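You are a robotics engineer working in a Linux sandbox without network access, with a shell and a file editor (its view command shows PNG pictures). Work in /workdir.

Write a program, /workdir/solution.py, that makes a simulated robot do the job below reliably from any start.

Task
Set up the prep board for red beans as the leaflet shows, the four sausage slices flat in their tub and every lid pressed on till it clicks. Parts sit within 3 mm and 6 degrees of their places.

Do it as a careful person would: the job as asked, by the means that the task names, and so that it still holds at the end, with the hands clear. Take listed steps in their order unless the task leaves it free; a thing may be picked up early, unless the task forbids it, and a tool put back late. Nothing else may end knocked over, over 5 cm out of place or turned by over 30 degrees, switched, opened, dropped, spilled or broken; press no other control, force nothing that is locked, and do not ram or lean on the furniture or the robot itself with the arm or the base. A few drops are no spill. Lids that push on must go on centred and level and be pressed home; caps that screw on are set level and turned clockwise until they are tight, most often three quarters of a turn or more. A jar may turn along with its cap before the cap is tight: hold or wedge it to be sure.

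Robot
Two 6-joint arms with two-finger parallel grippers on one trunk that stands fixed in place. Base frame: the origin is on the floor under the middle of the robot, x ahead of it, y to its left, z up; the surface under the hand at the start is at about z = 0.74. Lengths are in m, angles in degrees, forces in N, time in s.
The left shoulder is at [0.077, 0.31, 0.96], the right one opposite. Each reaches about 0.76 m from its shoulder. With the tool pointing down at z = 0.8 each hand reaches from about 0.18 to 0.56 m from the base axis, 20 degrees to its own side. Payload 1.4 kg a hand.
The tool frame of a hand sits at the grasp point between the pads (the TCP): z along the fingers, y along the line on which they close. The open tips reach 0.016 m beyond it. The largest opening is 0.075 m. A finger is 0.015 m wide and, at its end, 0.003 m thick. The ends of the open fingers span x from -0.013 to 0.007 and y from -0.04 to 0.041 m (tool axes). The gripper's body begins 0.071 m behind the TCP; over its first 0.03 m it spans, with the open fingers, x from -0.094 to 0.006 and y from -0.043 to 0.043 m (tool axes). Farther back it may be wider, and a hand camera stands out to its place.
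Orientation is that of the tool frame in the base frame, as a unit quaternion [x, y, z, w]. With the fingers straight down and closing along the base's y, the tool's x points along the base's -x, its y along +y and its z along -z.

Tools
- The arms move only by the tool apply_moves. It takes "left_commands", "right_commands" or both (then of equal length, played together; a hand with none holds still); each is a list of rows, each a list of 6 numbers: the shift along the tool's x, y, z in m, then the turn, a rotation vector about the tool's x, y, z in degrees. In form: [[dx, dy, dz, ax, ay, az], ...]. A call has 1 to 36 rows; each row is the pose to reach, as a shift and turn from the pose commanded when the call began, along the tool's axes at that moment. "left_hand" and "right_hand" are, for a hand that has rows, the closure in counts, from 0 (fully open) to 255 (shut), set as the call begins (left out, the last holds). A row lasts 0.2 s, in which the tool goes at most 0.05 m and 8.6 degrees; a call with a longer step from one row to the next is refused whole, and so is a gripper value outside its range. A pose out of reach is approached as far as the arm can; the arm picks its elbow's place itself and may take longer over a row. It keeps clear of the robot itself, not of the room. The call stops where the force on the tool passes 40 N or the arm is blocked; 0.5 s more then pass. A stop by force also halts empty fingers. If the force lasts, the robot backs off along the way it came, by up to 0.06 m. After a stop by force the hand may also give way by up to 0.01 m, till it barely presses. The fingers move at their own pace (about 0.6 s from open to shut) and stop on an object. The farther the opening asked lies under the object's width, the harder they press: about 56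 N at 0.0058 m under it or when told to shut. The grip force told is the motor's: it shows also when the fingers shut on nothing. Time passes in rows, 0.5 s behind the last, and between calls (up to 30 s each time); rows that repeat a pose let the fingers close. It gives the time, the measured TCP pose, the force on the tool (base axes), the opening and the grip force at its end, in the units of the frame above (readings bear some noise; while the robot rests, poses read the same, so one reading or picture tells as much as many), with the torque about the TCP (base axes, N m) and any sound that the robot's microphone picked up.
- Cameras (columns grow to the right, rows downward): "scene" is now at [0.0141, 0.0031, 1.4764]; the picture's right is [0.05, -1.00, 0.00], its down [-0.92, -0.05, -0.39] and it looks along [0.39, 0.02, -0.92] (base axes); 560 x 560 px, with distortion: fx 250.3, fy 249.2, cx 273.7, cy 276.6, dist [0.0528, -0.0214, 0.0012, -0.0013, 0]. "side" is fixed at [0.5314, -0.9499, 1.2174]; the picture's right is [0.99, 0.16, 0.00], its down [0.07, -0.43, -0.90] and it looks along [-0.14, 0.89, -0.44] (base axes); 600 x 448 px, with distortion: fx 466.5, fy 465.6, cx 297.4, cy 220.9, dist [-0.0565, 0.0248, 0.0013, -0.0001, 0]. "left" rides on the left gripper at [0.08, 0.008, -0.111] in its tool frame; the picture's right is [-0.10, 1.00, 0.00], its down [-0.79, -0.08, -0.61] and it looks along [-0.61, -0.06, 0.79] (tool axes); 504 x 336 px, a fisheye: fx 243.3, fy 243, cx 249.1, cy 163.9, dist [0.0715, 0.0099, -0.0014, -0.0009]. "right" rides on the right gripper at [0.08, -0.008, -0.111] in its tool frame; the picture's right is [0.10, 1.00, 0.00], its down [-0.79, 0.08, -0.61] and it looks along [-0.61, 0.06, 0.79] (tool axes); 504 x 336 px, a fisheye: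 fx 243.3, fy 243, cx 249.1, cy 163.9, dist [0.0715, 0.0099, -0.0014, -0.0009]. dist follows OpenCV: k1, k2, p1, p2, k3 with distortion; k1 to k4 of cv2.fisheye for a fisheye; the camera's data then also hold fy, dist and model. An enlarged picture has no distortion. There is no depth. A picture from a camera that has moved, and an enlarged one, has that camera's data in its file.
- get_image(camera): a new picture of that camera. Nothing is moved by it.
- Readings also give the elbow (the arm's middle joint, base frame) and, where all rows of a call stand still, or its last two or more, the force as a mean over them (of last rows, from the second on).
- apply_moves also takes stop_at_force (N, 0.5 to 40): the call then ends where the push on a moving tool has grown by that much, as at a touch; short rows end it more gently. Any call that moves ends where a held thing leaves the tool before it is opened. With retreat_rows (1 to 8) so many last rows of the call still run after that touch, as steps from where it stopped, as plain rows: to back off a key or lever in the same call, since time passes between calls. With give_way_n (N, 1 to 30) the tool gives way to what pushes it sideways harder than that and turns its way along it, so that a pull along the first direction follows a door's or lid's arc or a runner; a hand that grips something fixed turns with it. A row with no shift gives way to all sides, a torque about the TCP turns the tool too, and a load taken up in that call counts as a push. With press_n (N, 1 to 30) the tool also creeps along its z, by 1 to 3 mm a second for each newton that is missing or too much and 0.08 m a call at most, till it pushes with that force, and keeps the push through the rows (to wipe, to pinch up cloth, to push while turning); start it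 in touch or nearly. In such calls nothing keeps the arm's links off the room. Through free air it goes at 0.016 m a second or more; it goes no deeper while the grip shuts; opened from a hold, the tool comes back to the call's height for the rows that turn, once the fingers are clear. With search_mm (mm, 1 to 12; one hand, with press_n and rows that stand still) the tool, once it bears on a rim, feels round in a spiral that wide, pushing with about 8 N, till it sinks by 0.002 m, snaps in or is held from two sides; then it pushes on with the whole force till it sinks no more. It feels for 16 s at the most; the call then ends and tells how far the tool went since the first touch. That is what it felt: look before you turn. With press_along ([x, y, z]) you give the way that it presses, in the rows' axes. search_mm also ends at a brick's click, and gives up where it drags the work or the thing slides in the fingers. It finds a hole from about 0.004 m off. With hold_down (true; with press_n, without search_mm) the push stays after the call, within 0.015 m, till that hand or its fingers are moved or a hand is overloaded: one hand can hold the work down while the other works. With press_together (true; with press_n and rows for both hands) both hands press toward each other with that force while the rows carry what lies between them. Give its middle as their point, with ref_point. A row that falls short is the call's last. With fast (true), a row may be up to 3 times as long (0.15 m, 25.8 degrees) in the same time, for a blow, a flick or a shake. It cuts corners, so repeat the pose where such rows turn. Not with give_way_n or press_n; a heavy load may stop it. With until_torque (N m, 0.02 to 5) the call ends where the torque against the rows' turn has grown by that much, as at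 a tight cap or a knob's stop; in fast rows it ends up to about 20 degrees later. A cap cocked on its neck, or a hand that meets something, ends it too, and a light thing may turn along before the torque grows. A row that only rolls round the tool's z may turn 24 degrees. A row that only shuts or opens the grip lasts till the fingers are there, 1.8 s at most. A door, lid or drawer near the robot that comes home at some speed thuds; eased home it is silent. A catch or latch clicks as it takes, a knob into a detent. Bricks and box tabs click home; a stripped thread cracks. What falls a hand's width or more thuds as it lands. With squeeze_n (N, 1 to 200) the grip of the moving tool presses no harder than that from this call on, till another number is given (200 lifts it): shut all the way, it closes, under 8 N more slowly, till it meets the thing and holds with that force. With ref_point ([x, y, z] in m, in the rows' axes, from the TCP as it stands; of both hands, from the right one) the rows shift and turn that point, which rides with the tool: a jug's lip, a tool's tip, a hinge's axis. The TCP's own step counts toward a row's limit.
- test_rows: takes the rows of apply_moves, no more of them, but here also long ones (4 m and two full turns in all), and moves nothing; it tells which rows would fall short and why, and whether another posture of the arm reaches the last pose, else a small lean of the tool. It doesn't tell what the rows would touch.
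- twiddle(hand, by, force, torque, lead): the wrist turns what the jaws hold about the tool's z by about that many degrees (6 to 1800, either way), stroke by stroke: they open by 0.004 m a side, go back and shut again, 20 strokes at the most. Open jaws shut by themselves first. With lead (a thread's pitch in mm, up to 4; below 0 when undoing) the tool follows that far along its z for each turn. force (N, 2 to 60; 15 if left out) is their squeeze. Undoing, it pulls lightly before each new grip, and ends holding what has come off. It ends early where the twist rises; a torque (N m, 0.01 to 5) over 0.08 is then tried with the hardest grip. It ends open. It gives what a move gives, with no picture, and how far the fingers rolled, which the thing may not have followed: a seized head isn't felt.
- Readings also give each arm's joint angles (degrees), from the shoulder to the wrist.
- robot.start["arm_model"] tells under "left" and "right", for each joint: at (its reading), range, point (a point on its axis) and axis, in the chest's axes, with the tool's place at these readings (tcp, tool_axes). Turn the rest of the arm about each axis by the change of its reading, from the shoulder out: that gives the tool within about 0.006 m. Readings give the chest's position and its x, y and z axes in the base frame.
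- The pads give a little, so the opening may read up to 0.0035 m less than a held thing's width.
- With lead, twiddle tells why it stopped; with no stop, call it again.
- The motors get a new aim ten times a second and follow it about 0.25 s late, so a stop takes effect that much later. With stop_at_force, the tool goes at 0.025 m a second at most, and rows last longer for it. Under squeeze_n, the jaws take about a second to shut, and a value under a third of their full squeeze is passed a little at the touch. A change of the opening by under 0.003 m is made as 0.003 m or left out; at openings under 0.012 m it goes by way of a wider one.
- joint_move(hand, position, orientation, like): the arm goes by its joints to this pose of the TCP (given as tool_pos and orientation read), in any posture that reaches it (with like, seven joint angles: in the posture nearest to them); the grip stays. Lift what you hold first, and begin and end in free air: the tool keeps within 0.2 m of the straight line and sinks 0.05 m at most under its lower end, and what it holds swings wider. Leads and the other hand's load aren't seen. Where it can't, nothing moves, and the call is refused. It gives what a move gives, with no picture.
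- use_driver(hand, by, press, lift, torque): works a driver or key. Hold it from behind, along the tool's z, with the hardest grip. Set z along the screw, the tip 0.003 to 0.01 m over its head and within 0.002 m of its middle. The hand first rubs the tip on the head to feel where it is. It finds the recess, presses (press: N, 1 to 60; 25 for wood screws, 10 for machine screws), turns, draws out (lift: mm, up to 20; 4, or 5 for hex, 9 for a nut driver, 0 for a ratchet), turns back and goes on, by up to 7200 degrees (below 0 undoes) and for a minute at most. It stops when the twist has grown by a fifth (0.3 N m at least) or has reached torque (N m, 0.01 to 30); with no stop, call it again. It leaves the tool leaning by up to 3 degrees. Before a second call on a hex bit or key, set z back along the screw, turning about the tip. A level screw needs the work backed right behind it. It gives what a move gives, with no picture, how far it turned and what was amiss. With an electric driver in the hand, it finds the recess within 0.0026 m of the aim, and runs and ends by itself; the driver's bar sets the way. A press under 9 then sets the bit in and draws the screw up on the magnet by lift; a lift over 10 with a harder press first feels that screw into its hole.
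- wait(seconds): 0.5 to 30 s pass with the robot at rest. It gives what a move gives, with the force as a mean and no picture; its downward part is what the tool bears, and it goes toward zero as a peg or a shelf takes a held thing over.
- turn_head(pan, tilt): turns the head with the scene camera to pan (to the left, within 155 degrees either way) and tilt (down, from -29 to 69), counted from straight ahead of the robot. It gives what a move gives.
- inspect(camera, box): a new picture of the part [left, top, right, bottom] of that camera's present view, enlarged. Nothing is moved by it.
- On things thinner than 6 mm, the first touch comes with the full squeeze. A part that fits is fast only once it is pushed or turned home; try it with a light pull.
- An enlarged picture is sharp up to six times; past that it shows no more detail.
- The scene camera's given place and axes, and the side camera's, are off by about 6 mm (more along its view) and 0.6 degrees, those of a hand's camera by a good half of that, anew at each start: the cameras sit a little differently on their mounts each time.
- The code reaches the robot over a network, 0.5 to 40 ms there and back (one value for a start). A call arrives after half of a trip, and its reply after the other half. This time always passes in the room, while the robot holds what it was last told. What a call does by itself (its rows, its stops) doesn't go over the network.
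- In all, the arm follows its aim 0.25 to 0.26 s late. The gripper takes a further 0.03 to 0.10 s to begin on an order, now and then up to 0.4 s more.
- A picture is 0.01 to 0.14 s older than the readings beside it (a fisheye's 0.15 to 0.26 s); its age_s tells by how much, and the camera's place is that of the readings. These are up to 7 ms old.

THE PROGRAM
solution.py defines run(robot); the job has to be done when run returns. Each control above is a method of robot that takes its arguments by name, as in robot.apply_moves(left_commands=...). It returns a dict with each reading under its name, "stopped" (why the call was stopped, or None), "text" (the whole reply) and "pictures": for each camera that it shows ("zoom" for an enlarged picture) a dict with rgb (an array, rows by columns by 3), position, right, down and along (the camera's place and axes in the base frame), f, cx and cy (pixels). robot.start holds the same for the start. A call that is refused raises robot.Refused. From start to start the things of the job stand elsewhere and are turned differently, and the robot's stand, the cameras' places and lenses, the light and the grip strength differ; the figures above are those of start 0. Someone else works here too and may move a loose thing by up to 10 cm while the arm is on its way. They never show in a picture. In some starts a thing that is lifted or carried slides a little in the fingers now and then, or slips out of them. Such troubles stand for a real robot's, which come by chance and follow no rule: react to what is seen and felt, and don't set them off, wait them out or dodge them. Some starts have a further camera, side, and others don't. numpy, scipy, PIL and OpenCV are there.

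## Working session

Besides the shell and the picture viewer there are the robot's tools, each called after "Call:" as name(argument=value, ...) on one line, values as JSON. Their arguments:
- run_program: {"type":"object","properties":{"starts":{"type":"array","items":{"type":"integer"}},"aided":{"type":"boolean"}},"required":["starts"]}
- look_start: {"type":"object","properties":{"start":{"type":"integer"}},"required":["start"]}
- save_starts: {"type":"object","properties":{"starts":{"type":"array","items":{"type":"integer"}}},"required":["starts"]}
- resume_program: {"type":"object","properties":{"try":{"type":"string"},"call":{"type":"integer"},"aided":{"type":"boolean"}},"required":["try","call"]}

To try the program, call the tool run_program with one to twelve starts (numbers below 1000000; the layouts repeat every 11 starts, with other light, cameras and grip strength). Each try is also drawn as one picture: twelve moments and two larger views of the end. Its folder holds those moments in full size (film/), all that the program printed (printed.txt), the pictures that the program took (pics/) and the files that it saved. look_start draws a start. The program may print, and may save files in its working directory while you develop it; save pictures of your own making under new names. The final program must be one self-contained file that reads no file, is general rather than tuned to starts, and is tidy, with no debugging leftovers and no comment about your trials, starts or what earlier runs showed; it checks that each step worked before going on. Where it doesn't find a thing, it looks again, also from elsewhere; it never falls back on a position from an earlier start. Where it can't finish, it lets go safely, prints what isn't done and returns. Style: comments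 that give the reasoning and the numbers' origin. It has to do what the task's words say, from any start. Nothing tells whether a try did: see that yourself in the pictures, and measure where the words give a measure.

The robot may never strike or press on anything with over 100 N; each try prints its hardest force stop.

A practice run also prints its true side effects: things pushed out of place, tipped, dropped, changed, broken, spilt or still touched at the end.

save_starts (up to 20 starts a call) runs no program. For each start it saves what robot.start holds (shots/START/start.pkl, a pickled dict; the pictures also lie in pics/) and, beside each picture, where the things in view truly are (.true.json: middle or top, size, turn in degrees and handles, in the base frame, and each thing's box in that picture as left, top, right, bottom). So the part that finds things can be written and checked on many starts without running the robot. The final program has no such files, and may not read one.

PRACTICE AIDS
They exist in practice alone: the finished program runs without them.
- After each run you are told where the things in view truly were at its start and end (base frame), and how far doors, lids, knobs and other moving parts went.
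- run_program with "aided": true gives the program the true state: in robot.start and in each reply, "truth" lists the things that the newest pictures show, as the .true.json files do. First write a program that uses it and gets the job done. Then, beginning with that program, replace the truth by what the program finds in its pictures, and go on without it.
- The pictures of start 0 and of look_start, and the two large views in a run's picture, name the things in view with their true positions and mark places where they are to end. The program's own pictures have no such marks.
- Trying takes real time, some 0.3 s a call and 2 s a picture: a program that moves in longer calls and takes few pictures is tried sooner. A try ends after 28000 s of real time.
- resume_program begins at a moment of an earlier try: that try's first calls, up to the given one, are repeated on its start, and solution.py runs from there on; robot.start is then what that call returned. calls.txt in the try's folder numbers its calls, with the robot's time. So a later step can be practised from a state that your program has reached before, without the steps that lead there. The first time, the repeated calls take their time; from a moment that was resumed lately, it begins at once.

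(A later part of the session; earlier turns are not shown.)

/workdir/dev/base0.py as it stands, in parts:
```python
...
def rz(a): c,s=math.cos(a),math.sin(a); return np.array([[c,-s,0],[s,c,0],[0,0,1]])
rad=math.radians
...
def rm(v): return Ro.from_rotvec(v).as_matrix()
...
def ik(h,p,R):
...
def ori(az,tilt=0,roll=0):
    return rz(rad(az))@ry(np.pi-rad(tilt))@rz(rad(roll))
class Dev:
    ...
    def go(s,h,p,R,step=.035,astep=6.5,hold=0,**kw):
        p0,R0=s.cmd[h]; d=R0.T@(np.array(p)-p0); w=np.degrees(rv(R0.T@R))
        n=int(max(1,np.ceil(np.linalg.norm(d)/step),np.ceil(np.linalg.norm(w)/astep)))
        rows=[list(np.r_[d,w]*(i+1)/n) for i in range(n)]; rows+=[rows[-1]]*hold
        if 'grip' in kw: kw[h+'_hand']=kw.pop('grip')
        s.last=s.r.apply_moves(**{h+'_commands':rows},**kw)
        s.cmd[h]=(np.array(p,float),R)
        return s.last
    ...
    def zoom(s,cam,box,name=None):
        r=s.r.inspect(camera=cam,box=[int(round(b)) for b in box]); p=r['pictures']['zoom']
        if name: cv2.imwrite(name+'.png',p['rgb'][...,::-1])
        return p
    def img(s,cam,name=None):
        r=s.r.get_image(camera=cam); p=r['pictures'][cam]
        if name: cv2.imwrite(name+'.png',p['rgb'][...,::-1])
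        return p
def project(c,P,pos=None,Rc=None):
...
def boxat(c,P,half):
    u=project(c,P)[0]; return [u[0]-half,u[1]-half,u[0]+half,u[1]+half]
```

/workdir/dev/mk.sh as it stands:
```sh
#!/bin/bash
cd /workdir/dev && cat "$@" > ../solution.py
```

Call:
run_program(starts=[0])

```text
start 0: the program ran to its end; ended at 54 s after 58 calls; force stops 0; side effects: none; picture: runs/003_start0/film.png
truly, at the start (base frame, m): prep board middle [0.515, 0.129, 0.751], turned -91.0 degrees; celery tub middle [0.547, 0.467, 0.77], turned -88.0 degrees; pepper tub middle [0.704, 0.358, 0.77], turned -99.0 degrees; onion tub middle [0.661, 0.087, 0.77], turned 171.0 degrees; sausage tub middle [0.665, 0.484, 0.77], turned 124.0 degrees; cajun seasoning jar middle [0.539, 0.341, 0.768], turned 148.0 degrees; black pepper jar middle [0.362, 0.289, 0.768], turned -154.0 degrees; bouillon jar middle [0.407, 0.439, 0.768], turned 152.0 degrees; thyme jar middle [0.666, 0.206, 0.768], turned 4.0 degrees; thick sausage slice middle [0.356, -0.288, 0.746], turned 159.0 degrees; thick sausage slice middle [0.357, 0.043, 0.746], turned 145.0 degrees; thick sausage slice middle [0.657, -0.032, 0.746], turned -80.0 degrees; thick sausage slice middle [0.357, -0.212, 0.746], turned -132.0 degrees; tub lid middle [0.604, -0.127, 0.747], turned -92.0 degrees; tub lid middle [0.632, -0.434, 0.747], turned 105.0 degrees; tub lid middle [0.452, -0.359, 0.747], turned -108.0 degrees
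truly, at the end (base frame, m): prep board middle [0.515, 0.129, 0.751], turned -91.0 degrees; celery tub middle [0.547, 0.467, 0.77], turned -88.0 degrees; pepper tub middle [0.704, 0.358, 0.77], turned -99.0 degrees; onion tub middle [0.661, 0.087, 0.77], turned 171.0 degrees; sausage tub middle [0.665, 0.484, 0.77], turned 124.0 degrees; cajun seasoning jar middle [0.539, 0.341, 0.768], turned 148.0 degrees; black pepper jar middle [0.362, 0.289, 0.768], turned -154.0 degrees; bouillon jar middle [0.407, 0.439, 0.768], turned 152.0 degrees; thyme jar middle [0.666, 0.206, 0.768], turned 4.0 degrees; thick sausage slice middle [0.356, -0.288, 0.746], turned 159.0 degrees; thick sausage slice middle [0.357, 0.043, 0.746], turned 145.0 degrees; thick sausage slice middle [0.657, -0.032, 0.746], turned -80.0 degrees; thick sausage slice middle [0.357, -0.212, 0.746], turned -132.0 degrees; tub lid middle [0.604, -0.127, 0.747], turned -92.0 degrees; tub lid middle [0.632, -0.434, 0.747], turned 105.0 degrees; tub lid middle [0.452, -0.359, 0.747], turned -108.0 degrees
4 -0.5] rot=[ 0.1  0.1 -0.2] F=[0.2, 0.4, -1.2] w=0.0748 g=0.1 stop=None pics=[]
ax1 t=42.0 right p=[ 0.3474 -0.3493  0.9497] err_mm=[-0.6  0.7 -0.3] rot=[ 0.1  0.1 -0.2] F=[-1.5, 0.7, -0.9] w=0.0748 g=0.0 stop=None pics=[]
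ax1 t=42.7 right p=[ 0.3478 -0.3502  0.9498] err_mm=[-0.2  0.8 -0.2] rot=[ 0.1  0.1 -0.3] F=[-0.5, 0.7, -0.5] w=0.0748 g=0.0 stop=None pics=[]
ax1 t=43.5 right p=[ 0.3476 -0.3518  0.9495] err_mm=[-0.4  0.2 -0.5] rot=[ 0.1  0.1 -0.3] F=[-1.3, -0.1, -1.0] w=0.0748 g=0.1 stop=None pics=[]
ax2 t=44.2 right p=[ 0.348  -0.3522  0.9508] err_mm=[ 0.  -0.2 -0.2] rot=[ 0.1 -0.1 -0.2] F=[-0.7, 0.5, -0.8] w=0.0748 g=0.1 stop=None pics=[]
ax2 t=44.9 right p=[ 0.3484 -0.3518  0.9512] err_mm=[ 0.4  0.2 -0.8] rot=[ 0.1 -0.1 -0.2] F=[-0.7, 0.5, -0.6] w=0.0748 g=0.1 stop=None pics=[]
ax2 t=45.6 right p=[ 0.3486 -0.3517  0.9526] err_mm=[ 0.6  0.3 -0.4] rot=[ 0.1 -0.1 -0.2] F=[-0.1, 0.6, -1.0] w=0.0748 g=0.0 stop=None pics=[]
ax2 t=46.4 right p=[ 0.3481 -0.3517  0.953 ] err_mm=[ 0.1  0.3 -1. ] rot=[ 0.1  0.  -0.2] F=[-0.2, -0.7, 0.0] w=0.0748 g=0.0 stop=None pics=[]
ax2 t=47.1 right p=[ 0.3482 -0.3518  0.9546] err_mm=[ 0.2  0.2 -0.4] rot=[ 0.1  0.  -0.2] F=[-1.0, 0.5, -0.8] w=0.0748 g=0.2 stop=None pics=[]
ax2 t=47.8 right p=[ 0.3481 -0.3516  0.9553] err_mm=[ 0.1  0.4 -0.7] rot=[ 0.1  0.  -0.2] F=[-0.4, 0.0, 0.3] w=0.0748 g=0.1 stop=None pics=[]
ax2 t=48.5 right p=[ 0.3481 -0.3516  0.9552] err_mm=[0.1 0.4 0.2] rot=[ 0.1  0.  -0.2] F=[-0.4, -0.1, -1.1] w=0.0748 g=0.1 stop=None pics=[]
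ax2 t=49.3 right p=[ 0.3481 -0.3518  0.9548] err_mm=[0.1 0.2 0.8] rot=[ 0.1  0.1 -0.2] F=[0.6, 0.0, 1.5] w=0.0748 g=0.1 stop=None pics=[]
ax2 t=50.0 right p=[ 0.3474 -0.3519  0.9533] err_mm=[-0.6  0.1  0.3] rot=[ 0.1  0.2 -0.2] F=[-0.2, -0.5, -0.1] w=0.0748 g=0.0 stop=None pics=[]
ax2 t=50.7 right p=[ 0.3473 -0.3519  0.9533] err_mm=[-0.7  0.1  1.3] rot=[ 0.1  0.2 -0.2] F=[0.3, -0.2, 0.7] w=0.0748 g=0.0 stop=None pics=[]
ax2 t=51.4 right p=[ 0.3475 -0.3519  0.9521] err_mm=[-0.5  0.1  1.1] rot=[ 0.1  0.1 -0.2] F=[0.3, 0.0, 1.2] w=0.0748 g=0.1 stop=None pics=[]
ax2 t=52.2 right p=[ 0.3479 -0.3519  0.951 ] err_mm=[-0.1  0.1  1. ] rot=[ 0.1  0.1 -0.2] F=[-0.4, 0.4, 1.1] w=0.0748 g=0.1 stop=None pics=[]
ax2 t=52.9 right p=[ 0.3472 -0.3514  0.9491] err_mm=[-0.8  0.6  0.1] rot=[ 0.1  0.2 -0.1] F=[0.5, -0.1, 0.8] w=0.0748 g=0.0 stop=None pics=[]
ax2 t=53.6 right p=[ 0.3471 -0.3514  0.9491] err_mm=[-0.9  0.6  1.1] rot=[ 0.1  0.2 -0.1] F=[0.5, 0.3, -0.1] w=0.0748 g=0.1 stop=None pics=[]
```

```bash
cd /workdir/runs/003_start0 && head -62 printed.txt | cut -c1-190 | grep -v '^left' && python3 -c "
from PIL import Image
o=Image.new('RGB',(1800,900))
for i in range(3):
    o.paste(Image.open(f'g_side{i}.png'),(i*600,0));o.paste(Image.open(f'g_side{i}z.png'),(i*600,450))
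o.save('/workdir/pics/grip.png')"
```

```text
(array([ 0.3433, -0.1952,  0.9615]), array([[-1.    , -0.0053,  0.0029],
       [-0.0052,  1.    ,  0.0082],
       [-0.0029,  0.0082, -1.    ]])) (array([ 0.3433, -0.1951,  0.9616]), array([[-1.   , -0.006,  0.004],
       [-0.006,  1.   ,  0.008],
       [-0.004,  0.008, -1.   ]]))
time: 1.6
right_tool_pos: [0.3492, -0.3499, 0.9502]
right_orientation: [0.001, 1.0, -0.001, -0.001]
right_contact_force: [0.3, 0.0, 0.3]
right_ft_torque: [-0.01, 0.0, -0.05]
right_width: 0.075
right_grip_force: 0.2
right_joint angles: [-8.5, 14.6, 0.0, 95.0, 70.6, 90.1, -8.4]
right_elbow: [0.1449, -0.3129, 1.2159]
right joints allow a turn about the tool's z of: [130.0, -110.0]
chest position: [-0.0, -0.0001, 0.96]
chest axes: [[1.0, 0.0, 0.0], [0.0, 1.0, 0.0001], [0.0, -0.0001, 1.0]]
head pan, tilt: [2.9, 67.1]
['stopped', 'text', 'time', 'left_tool_pos', 'left_orientation', 'left_contact_force', 'left_ft_torque', 'left_width', 'left_grip_force', 'left_joint angles', 'left_elbow', 'right_tool_pos',
 t=1.6 right p=[ 0.3492 -0.3499  0.9502] err_mm=[-0.8  0.1  0.2] rot=[-0.1  0.1 -0.1] F=[0.3, 0.0, 0.3] w=0.075 g=0.2 stop=None pics=[]
 t=3.1 right p=[ 0.3494 -0.35    0.9503] err_mm=[-0.6  0.   0.3] rot=[-0.1  0.1 -0.2] F=[-1.0, 0.6, -0.7] w=0.075 g=0.0 stop=None pics=[]
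 t=6.5 right p=[ 0.3493 -0.3505  0.9493] err_mm=[-0.7 -0.5 -0.7] rot=[ 0.   0.3 -0.5] F=[0.5, -0.3, 0.1] w=0.075 g=0.0 stop=None pics=[]
 t=12.7 right p=[ 0.3496 -0.3498  0.9494] err_mm=[-0.4  0.2 -0.6] rot=[-0.   0.2  0.6] F=[2.3, -0.3, -0.2] w=0.075 g=0.0 stop=None pics=[]
 t=16.1 right p=[ 0.3502 -0.3495  0.9498] err_mm=[ 0.2  0.5 -0.2] rot=[ 0.1  0.  -0.6] F=[0.8, 0.0, 1.1] w=0.075 g=0.2 stop=None pics=[]
grip64 t=17.4 right p=[ 0.3501 -0.3496  0.9498] err_mm=[ 0.1  0.4 -0.2] rot=[ 0.1  0.  -0.5] F=[0.0, -0.6, 0.4] w=0.056 g=0.1 stop=None pics=[]
grip128 t=18.8 right p=[ 0.3501 -0.3496  0.9498] err_mm=[ 0.1  0.4 -0.2] rot=[ 0.1  0.  -0.3] F=[-0.3, 0.3, 0.3] w=0.037 g=0.1 stop=None pics=[]
grip192 t=20.1 right p=[ 0.3501 -0.3496  0.9498] err_mm=[ 0.1  0.4 -0.2] rot=[ 0.1  0.  -0.3] F=[0.0, 0.1, 0.2] w=0.019 g=0.1 stop=None pics=[]
grip255 t=21.4 right p=[ 0.3501 -0.3496  0.9498] err_mm=[ 0.1  0.4 -0.2] rot=[ 0.1  0.  -0.3] F=[-0.3, 0.2, -0.9] w=0.0 g=43.2 stop=None pics=[]
grip0 t=23.1 right p=[ 0.3501 -0.35    0.9498] err_mm=[ 0.1  0.  -0.2] rot=[ 0.1  0.  -0.3] F=[-0.2, -0.1, -0.3] w=0.0748 g=0.0 stop=None pics=[]
ax0 t=23.9 right p=[ 0.3501 -0.35    0.9498] err_mm=[-0.9  0.  -0.2] rot=[ 0.1  0.  -0.3] F=[-0.5, 0.1, 0.0] w=0.0748 g=0.1 stop=None pics=[]
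ax0 t=24.6 right p=[ 0.3521 -0.3504  0.9501] err_mm=[ 0.1 -0.4  0.1] rot=[ 0.1 -0.2 -0.3] F=[-2.4, 0.4, 0.2] w=0.0748 g=0.1 stop=None pics=[]
ax0 t=25.3 right p=[ 0.3537 -0.3505  0.9503] err_mm=[ 0.7 -0.5  0.3] rot=[ 0.1 -0.2 -0.3] F=[-0.7, -0.4, -1.0] w=0.0748 g=0.0 stop=None pics=[]
ax0 t=26.0 right p=[ 0.3542 -0.35    0.9504] err_mm=[0.2 0.  0.4] rot=[ 0.1 -0.3 -0.2] F=[-0.2, -0.2, -0.7] w=0.0748 g=0.1 stop=None pics=[]
ax0 t=26.8 right p=[ 0.3558 -0.3505  0.9504] err_mm=[ 0.8 -0.5  0.4] rot=[ 0.1 -0.3 -0.2] F=[-0.6, 0.3, -0.3] w=0.0748 g=0.1 stop=None pics=[]
ax0 t=27.5 right p=[ 0.3559 -0.3505  0.9504] err_mm=[-0.1 -0.5  0.4] rot=[ 0.1 -0.3 -0.2] F=[-1.4, -0.4, -1.0] w=0.0748 g=0.0 stop=None pics=[]
ax0 t=28.2 right p=[ 0.3559 -0.3502  0.9504] err_mm=[ 0.9 -0.2  0.4] rot=[ 0.1 -0.3 -0.2] F=[1.1, -0.3, -0.1] w=0.0748 g=0.1 stop=None pics=[]
ax0 t=28.9 right p=[ 0.3553 -0.3504  0.9502] err_mm=[ 1.3 -0.4  0.2] rot=[ 0.1 -0.2 -0.2] F=[0.8, -0.2, -0.4] w=0.0748 g=0.1 stop=None pics=[]
ax0 t=29.7 right p=[ 0.3533 -0.3503  0.9492] err_mm=[ 0.3 -0.3 -0.8] rot=[ 0.1  0.1 -0.3] F=[2.1, -0.5, -0.5] w=0.0748 g=0.0 stop=None pics=[]
ax0 t=30.4 right p=[ 0.3524 -0.3498  0.9496] err_mm=[ 0.4  0.2 -0.4] rot=[ 0.1  0.1 -0.2] F=[1.0, 0.5, 0.9] w=0.0748 g=0.1 stop=None pics=[]
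ax0 t=31.1 right p=[ 0.3508 -0.35    0.9491] err_mm=[-0.2  0.  -0.9] rot=[ 0.1  0.3 -0.3] F=[1.3, 0.3, -0.4] w=0.0748 g=0.2 stop=None pics=[]
ax0 t=31.8 right p=[ 0.3498 -0.3499  0.9496] err_mm=[-0.2  0.1 -0.4] rot=[ 0.1  0.2 -0.3] F=[1.6, 0.0, 1.1] w=0.0748 g=0.0 stop=None pics=[]
ax0 t=32.6 right p=[ 0.3485 -0.3502  0.9502] err_mm=[-0.5 -0.2  0.2] rot=[ 0.1  0.2 -0.3] F=[1.1, -0.6, 0.2] w=0.0748 g=0.1 stop=None pics=[]
ax0 t=33.3 right p=[ 0.3472 -0.3501  0.9493] err_mm=[-0.8 -0.1 -0.7] rot=[ 0.1  0.3 -0.3] F=[1.0, -0.6, 0.0] w=0.0748 g=0.1 stop=None pics=[]
ax1 t=34.0 right p=[ 0.3475 -0.3491  0.9498] err_mm=[-0.5 -0.1 -0.2] rot=[ 0.1  0.3 -0.2] F=[-0.2, 0.3, -0.3] w=0.0748 g=0.1 stop=None pics=[]
ax1 t=34.7 right p=[ 0.3481 -0.3484  0.9494] err_mm=[ 0.1 -0.4 -0.6] rot=[ 0.1  0.2 -0.1] F=[1.2, -0.7, -0.1] w=0.0748 g=0.2 stop=None pics=[]
ax1 t=35.5 right p=[ 0.3474 -0.3478  0.9491] err_mm=[-0.6 -0.8 -0.9] rot=[0.1 0.2 0. ] F=[1.2, -0.7, 0.4] w=0.0748 g=0.1 stop=None pics=[]
ax1 t=36.2 right p=[ 0.3478 -0.3465  0.9489] err_mm=[-0.2 -0.5 -1.1] rot=[0.1 0.2 0. ] F=[0.1, 0.1, -1.5] w=0.0748 g=0.1 stop=None pics=[]
ax1 t=36.9 right p=[ 0.3477 -0.3461  0.9495] err_mm=[-0.3 -1.1 -0.5] rot=[0.1 0.2 0. ] F=[1.4, -0.4, 0.4] w=0.0748 g=0.0 stop=None pics=[]
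ax1 t=37.6 right p=[ 0.3475 -0.3444  0.9493] err_mm=[-0.5 -0.4 -0.7] rot=[0.1 0.2 0. ] F=[0.3, -0.4, -0.6] w=0.0748 g=0.1 stop=None pics=[]
ax1 t=38.4 right p=[ 0.3474 -0.3452  0.9493] err_mm=[-0.6 -0.2 -0.7] rot=[ 0.1  0.2 -0.1] F=[0.8, -0.6, 0.2] w=0.0748 g=0.0 stop=None pics=[]
ax1 t=39.1 right p=[ 0.3474 -0.3452  0.9493] err_mm=[-0.6  0.8 -0.7] rot=[ 0.1  0.2 -0.1] F=[0.6, 0.2, 1.2] w=0.0748 g=0.2 stop=None pics=[]
ax1 t=39.8 right p=[ 0.3478 -0.3466  0.9491] err_mm=[-0.2  0.4 -0.9] rot=[ 0.1  0.1 -0.2] F=[-1.1, 0.6, -1.0] w=0.0748 g=0.1 stop=None pics=[]
ax1 t=40.5 right p=[ 0.3476 -0.3481  0.9493] err_mm=[-0.4 -0.1 -0.7] rot=[ 0.1  0.1 -0.5] F=[-0.1, -0.1, -0.1] w=0.0748 g=0.1 stop=None pics=[]
ax1 t=41.3 right p=[ 0.3476 -0.3486  0.9495] err_mm=[-0.4  0.4 -0.5] rot=[ 0.1  0.1 -0.2] F=[0.2, 0.4, -1.2] w=0.0748 g=0.1 stop=None pics=[]
```

View /workdir/pics/grip.png

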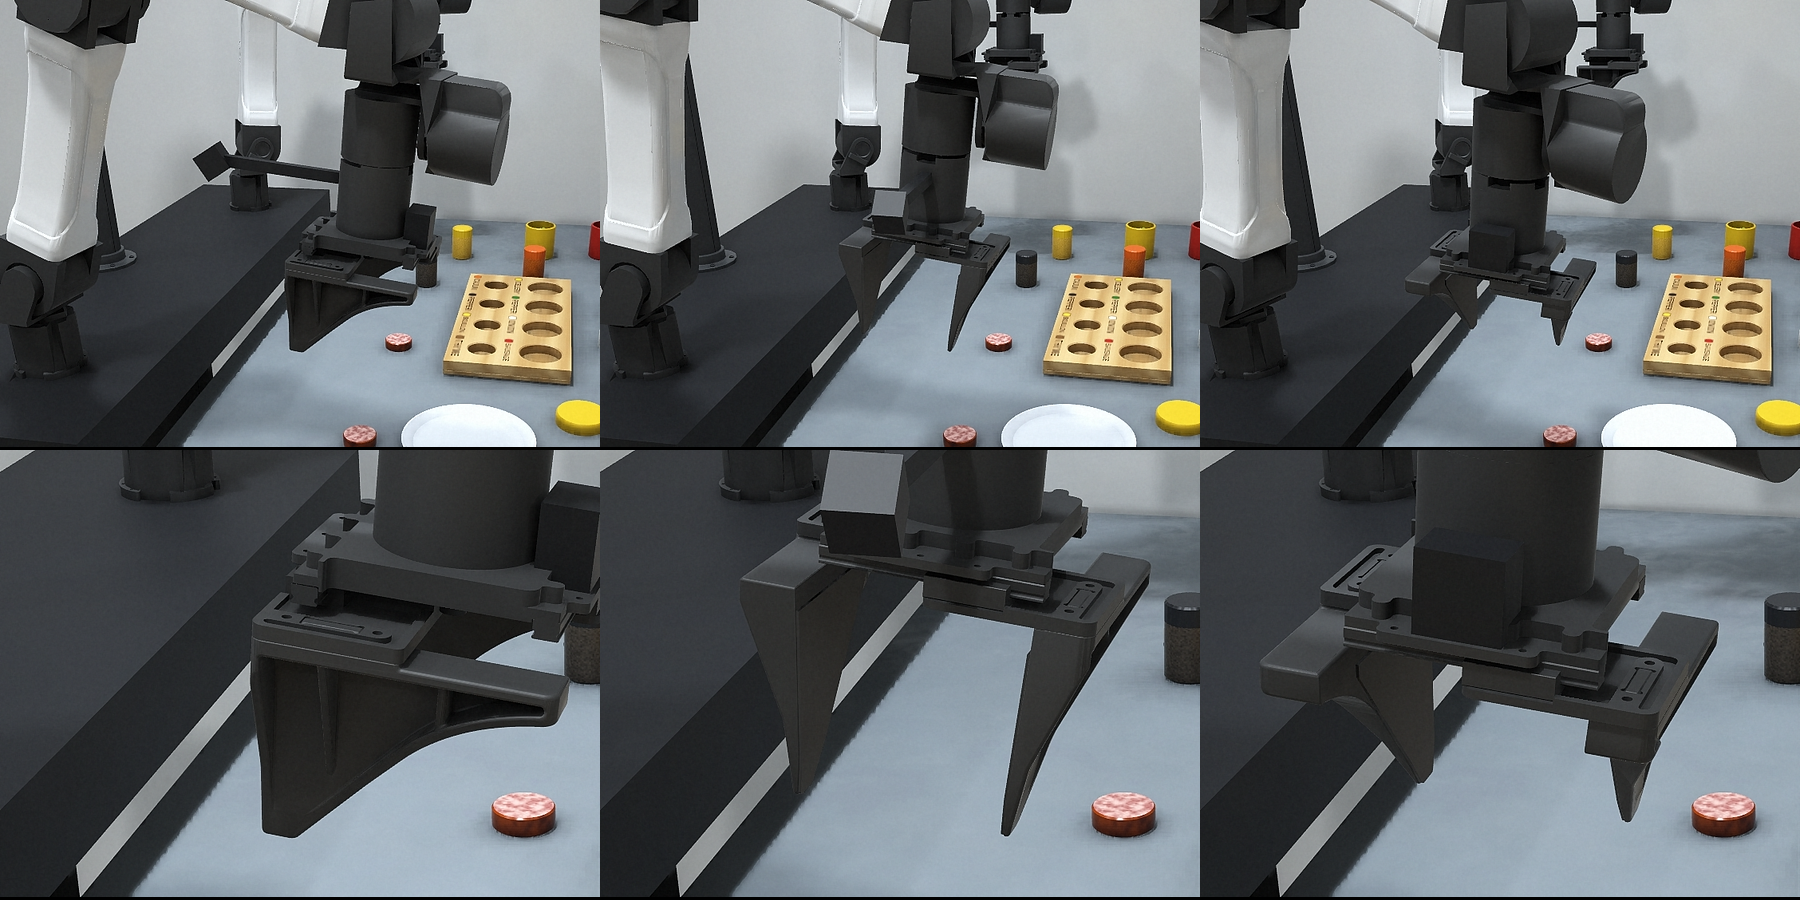

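```bash
cd /workdir/dev && cat > e2.py <<'EOF'
def run(robot):
    D=Dev(robot); T={t['name']:t for t in robot.start['truth']}
    b=T['prep board']; c=np.array(b['centre']); out=[]
    D.go('right',[.25,-.5,1.0],ori(-45)); D.go('left',[.25,.5,1.0],ori(45))
    sc=D.img('scene'); 
    out.append(('scene',None,D.zoom('scene',boxat(sc,c,65),'board')))
    Rb=rz(rad(b['yaw']))
    for i,o in enumerate([(-.09,0,0),(.09,0,0)]):
        out.append(('scene',None,D.zoom('scene',boxat(sc,c+Rb@o,44),f'board{i}')))
    rng=np.random.default_rng(1)
    for h in ('left','right'):
        n=0
        while n<36:
            az=rng.uniform(-70,70); tilt=rng.uniform(-10,45); roll=rng.uniform(-30,30)
            R=ori(az,tilt,roll)
            p=c+Rb@[rng.uniform(-.1,.1),rng.uniform(-.04,.04),0]; 
            p=p-(R@[-.61,0,.79])*rng.uniform(.07,.16)
            a=ik(h,p,R)
            if a is None or p[2]<.835 or (p+R@[.08,0,-.111])[2]<.85 or abs(a[3])>1.45 or abs(a[4])>1.2 or abs(a[5])>1.9 or a[2]<.45: continue
            n+=1
            D.go(h,p,R); D.last=robot.wait(seconds=.5)
            im=D.img(h)
            out.append((h,{k:v for k,v in D.last.items() if k.startswith(h)},im,D.cmd[h]))
        D.go(h,D.cmd[h][0]+[0,0,.05],D.cmd[h][1])
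        s=1 if h=='left' else -1
        D.go(h,[.25,.5*s,1.0],ori(45*s))
    pickle.dump((b,out),open('out.pkl','wb'))
EOF
./mk.sh base0.py e2.py
```

```text
(no output)
```

Call:
run_program(starts=[3], aided=true)

```text
start 3: the program ran to its end; ended at 231 s after 226 calls; force stops 0; side effects: none; picture: runs/004_start3/film.png
truly, at the start (base frame, m): prep board middle [0.449, -0.002, 0.751], turned 6.0 degrees; celery tub middle [0.694, 0.233, 0.77], turned 101.0 degrees; pepper tub middle [0.363, 0.323, 0.77], turned 133.0 degrees; onion tub middle [0.664, 0.383, 0.77], turned 155.0 degrees; sausage tub middle [0.462, 0.158, 0.77], turned -29.0 degrees; cajun seasoning jar middle [0.511, 0.308, 0.768], turned 41.0 degrees; black pepper jar middle [0.692, 0.145, 0.768], turned -93.0 degrees; bouillon jar middle [0.459, 0.495, 0.768], turned -171.0 degrees; thyme jar middle [0.364, 0.194, 0.768], turned 41.0 degrees; thick sausage slice middle [0.553, -0.261, 0.75], turned -85.0 degrees; thick sausage slice middle [0.585, -0.352, 0.746], turned -8.0 degrees; thick sausage slice middle [0.39, -0.283, 0.746], turned -80.0 degrees; thick sausage slice middle [0.673, -0.024, 0.746], turned -40.0 degrees; tub lid middle [0.674, -0.238, 0.747], turned 115.0 degrees; tub lid middle [0.751, -0.393, 0.747], turned 78.0 degrees; tub lid middle [0.444, -0.392, 0.747], turned 35.0 degrees
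truly, at the end (base frame, m): prep board middle [0.449, -0.002, 0.751], turned 6.0 degrees; celery tub middle [0.694, 0.233, 0.77], turned 101.0 degrees; pepper tub middle [0.363, 0.323, 0.77], turned 133.0 degrees; onion tub middle [0.664, 0.383, 0.77], turned 155.0 degrees; sausage tub middle [0.462, 0.158, 0.77], turned -29.0 degrees; cajun seasoning jar middle [0.511, 0.308, 0.768], turned 41.0 degrees; black pepper jar middle [0.692, 0.145, 0.768], turned -93.0 degrees; bouillon jar middle [0.459, 0.495, 0.768], turned -171.0 degrees; thyme jar middle [0.364, 0.194, 0.768], turned 41.0 degrees; thick sausage slice middle [0.553, -0.261, 0.75], turned -85.0 degrees; thick sausage slice middle [0.585, -0.352, 0.746], turned -8.0 degrees; thick sausage slice middle [0.39, -0.283, 0.746], turned -80.0 degrees; thick sausage slice middle [0.673, -0.024, 0.746], turned -40.0 degrees; tub lid middle [0.674, -0.238, 0.747], turned 115.0 degrees; tub lid middle [0.751, -0.393, 0.747], turned 78.0 degrees; tub lid middle [0.444, -0.392, 0.747], turned 35.0 degrees
```

```bash
cd /workdir/runs/004_start3 && ls && python3 -c "
from PIL import Image
import pickle
b,out=pickle.load(open('out.pkl','rb'))
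o=Image.new('RGB',(1680,1232))
for i,n in enumerate(['board','board0','board1']): o.paste(Image.open(n+'.png'),(i*560,0))
for i,k in enumerate([3,8,15,42,50,60]): o.paste(Image.fromarray(out[k][2]['rgb']),((i%3)*560,560+(i//3)*336))
o.save('/workdir/pics/a.png')"
```

```text
board.png
board0.png
board1.png
calls.txt
film
film.png
out.pkl
pics
printed.txt
solution.py
```

View /workdir/pics/a.png

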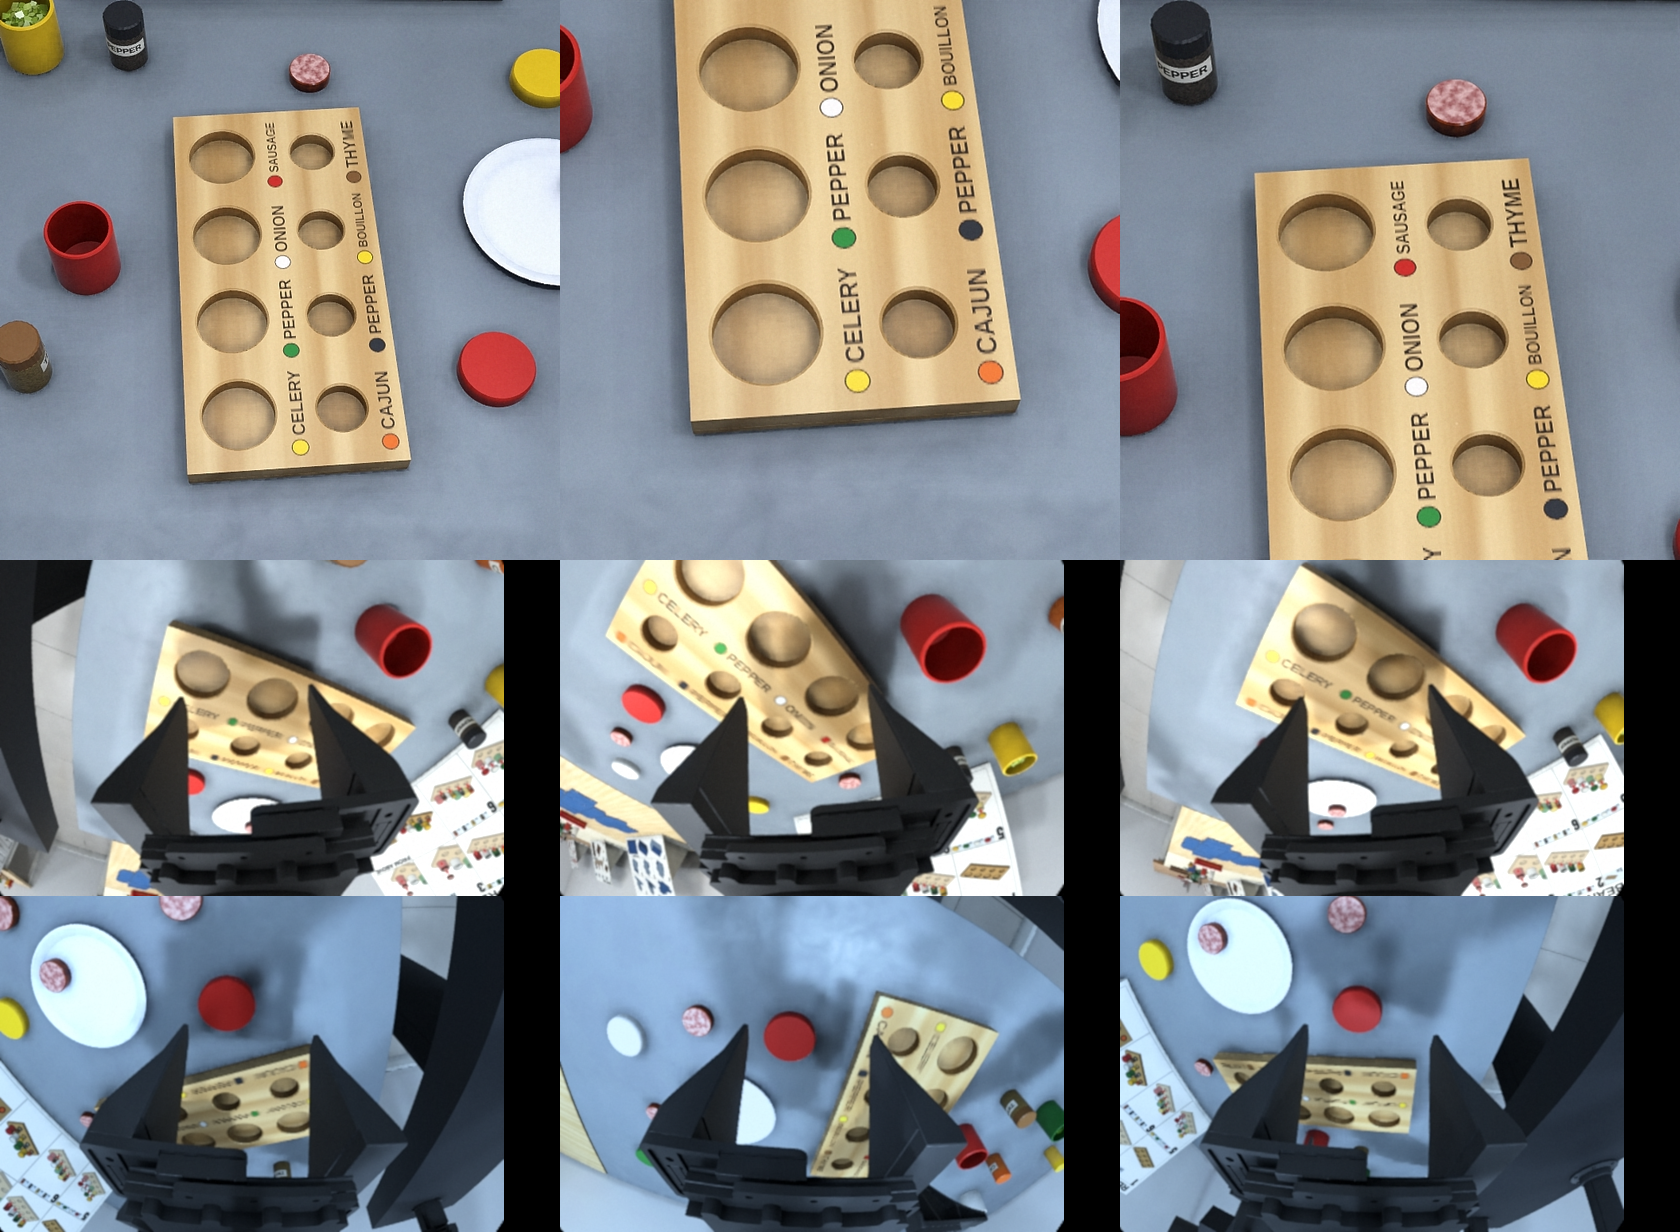

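```bash
cd /workdir/dev && cat > a1.py <<'EOF'
from base0 import *
from scipy.optimize import least_squares
from scipy.ndimage import map_coordinates, gaussian_filter
b,out=pickle.load(open('../runs/004_start3/out.pkl','rb'))
ims=[o[2] for o in out[:3]]
c=ims[0]
# corners of the top face picked in the first picture; board frame: x along the length, y toward the tub row
uv=np.array([[188,474.],[173.5,117],[359.5,108],[410,460]]); P=np.array([[-.165,.082,0],[.165,.082,0],[.165,-.082,0],[-.165,-.082,0]])
Rc0=np.array([c['right'],c['down'],c['along']]).T
Rb=rz(rad(b['yaw'])); cb=np.array([*b['centre'][:2],.762])
def pose(x): return Rb.T@(c['position']-cb)+x[:3], rm(x[3:])@Rb.T@Rc0
x=least_squares(lambda x:np.r_[(project(c,P,*pose(x))-uv).ravel(),x[:3]/.02,x[3:]/.03],np.zeros(6)).x
def edge(im,pos,Rc,Pts,N,w=.002):
    s=np.linspace(-w,w,21); Q=Pts[:,None]+s[None,:,None]*N[:,None]
    u=project(im,Q.reshape(-1,3),pos,Rc); I=np.stack([map_coordinates(im['rgb'][...,k].astype(float),[u[:,1],u[:,0]],order=1,cval=np.nan) for k in range(3)],-1).reshape(len(Pts),21,3)
    g=np.linalg.norm(I[:,2:]-I[:,:-2],axis=2); ok=np.isfinite(g).all(1); g=np.nan_to_num(g)
    g=np.maximum(g-.6*g.max(1,keepdims=True),0)+1e-9
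    return (g*s[1:-1]).sum(1)/g.sum(1),ok
for it in range(3):
    obs=[]
    for im in ims:
        for i in range(4):
            t=np.linspace(.03,.97,40)[:,None]; Pts=P[i]*(1-t)+P[(i+1)%4]*t; d=P[(i+1)%4]-P[i]; N=np.tile(np.cross(d,[0,0,1])/np.linalg.norm(d),(40,1))
            o,ok=edge(im,*pose(x),Pts,N); 
            if ok.sum(): 
                u=project(im,(Pts+N*o[:,None])[ok],*pose(x)); n=project(im,Pts[ok]+d*.01,*pose(x))-project(im,Pts[ok],*pose(x)); n=n[:,::-1]*[1,-1]; n/=np.linalg.norm(n,axis=1)[:,None]
                obs.append((im,Pts[ok],u,n))
    r=least_squares(lambda x:np.r_[np.concatenate([((project(im,p,*pose(x))-u)*n).sum(1) for im,p,u,n in obs]),x[:3]/.02,x[3:]/.03],x,loss='soft_l1',f_scale=.3); x=r.x
print(x[:3],np.degrees(x[3:]),np.median(abs(r.fun)))
S=4000; X,Y=np.meshgrid(np.arange(-700,700)/S,-np.arange(-360,360)/S); G=np.c_[X.ravel(),Y.ravel(),0*X.ravel()]
o=[]
for im in ims[1:]:
    u=project(im,G,*pose(x)).reshape(*X.shape,2).astype(np.float32); o.append(cv2.remap(im['rgb'],u[...,0],u[...,1],cv2.INTER_CUBIC))
R=np.where((X<0)[...,None],o[0],o[1]); cv2.imwrite('../pics/rect.png',R[...,::-1]); np.save('rect.npy',R)
th=np.linspace(0,2*np.pi,90,endpoint=False); N=np.c_[np.cos(th),np.sin(th),0*th]
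for cy,r0 in ((.044,.028),(-.038,.019)):
  for cx in (-.117,-.039,.039,.117):
    im=ims[1 if cx<0 else 2]; p=np.array([cx,cy,r0])
    for it in range(6):
        o_,ok=edge(im,*pose(x),np.r_[p[:2],0]+N*p[2],N,.003 if it<3 else .0015)
        p+=least_squares(lambda d:(N[:,:2]@d[:2]+d[2]-o_)*1e3,np.zeros(3),loss='cauchy',f_scale=.2).x
    print(p*1e3)
EOF
python3 a1.py
```

```text
[-0.0022  0.0017  0.0049] [-0.092   0.0431  0.214 ] 0.10468982435893043
[-121.1767   41.7885   28.0788]
[-41.2211  41.8304  27.957 ]
[38.7237 41.8765 27.8465]
[118.606   41.8294  27.8582]
[-121.1622  -35.8497   19.127 ]
[-41.2339 -35.9092  19.0116]
[ 38.7907 -35.782   18.8643]
[118.5897 -35.7811  18.822 ]
```

View /workdir/pics/rect.png

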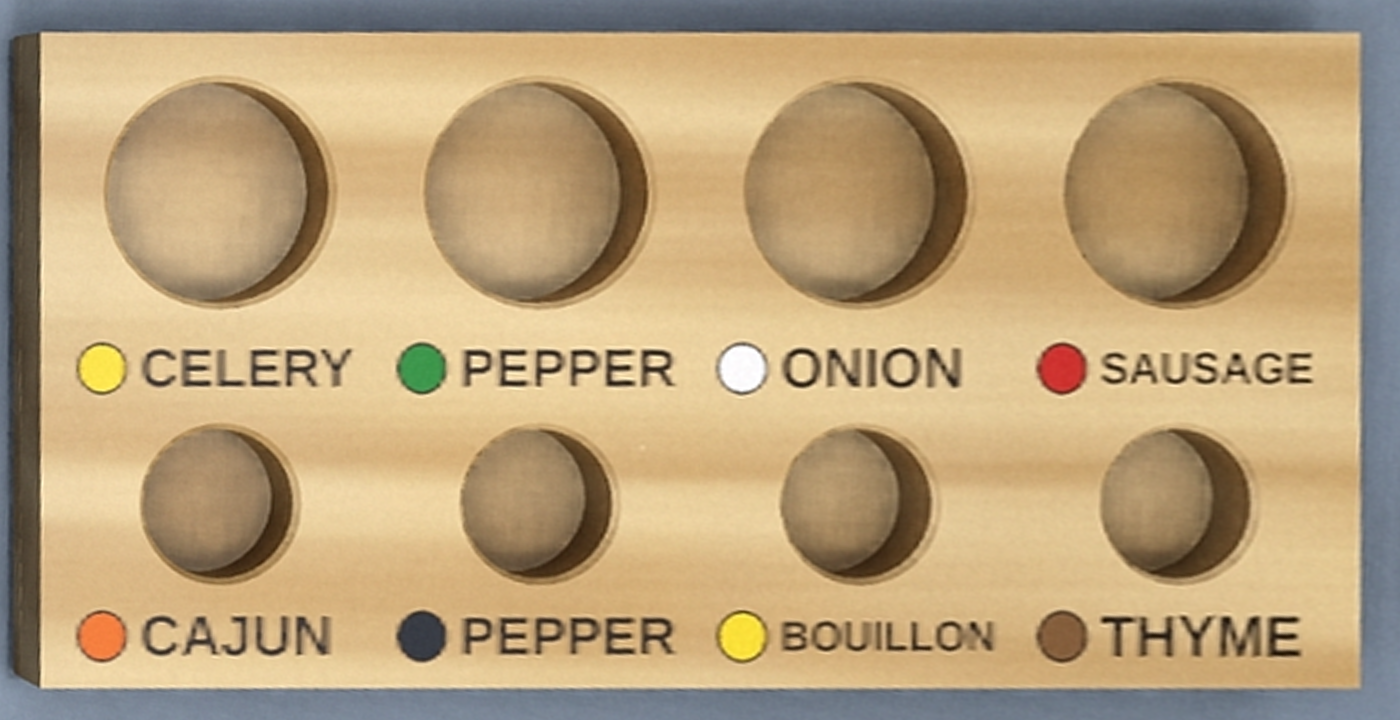

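```bash
cd /workdir/dev && cat > e3.py <<'EOF'
def run(robot):
    D=Dev(robot); out={}
    side=robot.start['pictures']['side']
    D.go('right',[.25,-.5,1.0],ori(-45))
    out['lid']=D.zoom('side',boxat(side,[.632,-.434,.747],38),'lid')
    out['slice']=D.zoom('side',boxat(side,[.356,-.25,.747],38),'slice')
    D.go('left',[.30,.29,.86],ori(0,40)); D.go('left',[.32,.29,.80],ori(0,45)); robot.wait(seconds=.5)
    im=D.img('left','l0')
    out['jar']=D.zoom('left',[150,60,350,193],'jar')
    D.go('left',[.30,.29,.88],ori(0,40))
    D.go('left',[.62,.47,.85],ori(18,35)); robot.wait(seconds=.5)
    out['tub']=D.zoom('left',[130,30,370,190],'tub')
    D.go('left',[.66,.12,.93],ori(-15,60)); robot.wait(seconds=.5)
    im=D.img('left','l1')
    out['leaf']=D.zoom('left',[170,40,350,160],'leaf')
    D.go('left',[.3,.45,1.0],ori(0))
    D.go('right',[.30,-.12,.85],ori(0)); robot.wait(seconds=.5)
    for g in (0,110,200):
        D.go('right',[.30,-.12,.85],ori(0),grip=g,hold=3)
        out['f%d'%g]=(D.last['right_width'],D.img('right','f%d'%g),D.zoom('right',[130,100,370,260],'fz%d'%g),D.pose('right'))
    out['full']=D.zoom('right',[0,0,504,336],'full')
    sc=robot.start['pictures']['scene']
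    D.zoom('scene',[235,135,300,180],'leafs')
    pickle.dump(out,open('out.pkl','wb'))
EOF
./mk.sh base0.py e3.py
```

```text
(no output)
```

Call:
run_program(starts=[0])

```text
start 0: the program ran to its end; ended at 27 s after 30 calls; force stops 0; side effects: none; picture: runs/005_start0/film.png
truly, at the start (base frame, m): prep board middle [0.515, 0.129, 0.751], turned -91.0 degrees; celery tub middle [0.547, 0.467, 0.77], turned -88.0 degrees; pepper tub middle [0.704, 0.358, 0.77], turned -99.0 degrees; onion tub middle [0.661, 0.087, 0.77], turned 171.0 degrees; sausage tub middle [0.665, 0.484, 0.77], turned 124.0 degrees; cajun seasoning jar middle [0.539, 0.341, 0.768], turned 148.0 degrees; black pepper jar middle [0.362, 0.289, 0.768], turned -154.0 degrees; bouillon jar middle [0.407, 0.439, 0.768], turned 152.0 degrees; thyme jar middle [0.666, 0.206, 0.768], turned 4.0 degrees; thick sausage slice middle [0.356, -0.288, 0.746], turned 159.0 degrees; thick sausage slice middle [0.357, 0.043, 0.746], turned 145.0 degrees; thick sausage slice middle [0.657, -0.032, 0.746], turned -80.0 degrees; thick sausage slice middle [0.357, -0.212, 0.746], turned -132.0 degrees; tub lid middle [0.604, -0.127, 0.747], turned -92.0 degrees; tub lid middle [0.632, -0.434, 0.747], turned 105.0 degrees; tub lid middle [0.452, -0.359, 0.747], turned -108.0 degrees
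truly, at the end (base frame, m): prep board middle [0.515, 0.129, 0.751], turned -91.0 degrees; celery tub middle [0.547, 0.467, 0.77], turned -88.0 degrees; pepper tub middle [0.704, 0.358, 0.77], turned -99.0 degrees; onion tub middle [0.661, 0.087, 0.77], turned 171.0 degrees; sausage tub middle [0.665, 0.484, 0.77], turned 124.0 degrees; cajun seasoning jar middle [0.539, 0.341, 0.768], turned 148.0 degrees; black pepper jar middle [0.362, 0.289, 0.768], turned -154.0 degrees; bouillon jar middle [0.407, 0.439, 0.768], turned 152.0 degrees; thyme jar middle [0.666, 0.206, 0.768], turned 4.0 degrees; thick sausage slice middle [0.356, -0.288, 0.746], turned 159.0 degrees; thick sausage slice middle [0.357, 0.043, 0.746], turned 145.0 degrees; thick sausage slice middle [0.657, -0.032, 0.746], turned -80.0 degrees; thick sausage slice middle [0.357, -0.212, 0.746], turned -132.0 degrees; tub lid middle [0.604, -0.127, 0.747], turned -92.0 degrees; tub lid middle [0.632, -0.434, 0.747], turned 105.0 degrees; tub lid middle [0.452, -0.359, 0.747], turned -108.0 degrees
```

```bash
cd /workdir/runs/005_start0 && cat > /workdir/dev/mont.py <<'EOF'
import sys
from PIL import Image
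out,cols,w=sys.argv[1],int(sys.argv[2]),int(sys.argv[3]); ims=[Image.open(f).convert('RGB') for f in sys.argv[4:]]
ims=[m.resize((w,round(m.height*w/m.width)),Image.LANCZOS) if m.width!=w else m for m in ims]
rows=[ims[i:i+cols] for i in range(0,len(ims),cols)]; o=Image.new('RGB',(cols*w,sum(max(m.height for m in r) for r in rows))); y=0
for r in rows:
    for i,m in enumerate(r): o.paste(m,(i*w,y))
    y+=max(m.height for m in r)
o.save('/workdir/pics/'+out+'.png')
EOF
python3 /workdir/dev/mont.py a 3 504 lid.png slice.png leafs.png jar.png tub.png leaf.png fz0.png fz110.png full.png
```

```text
(no output)
```

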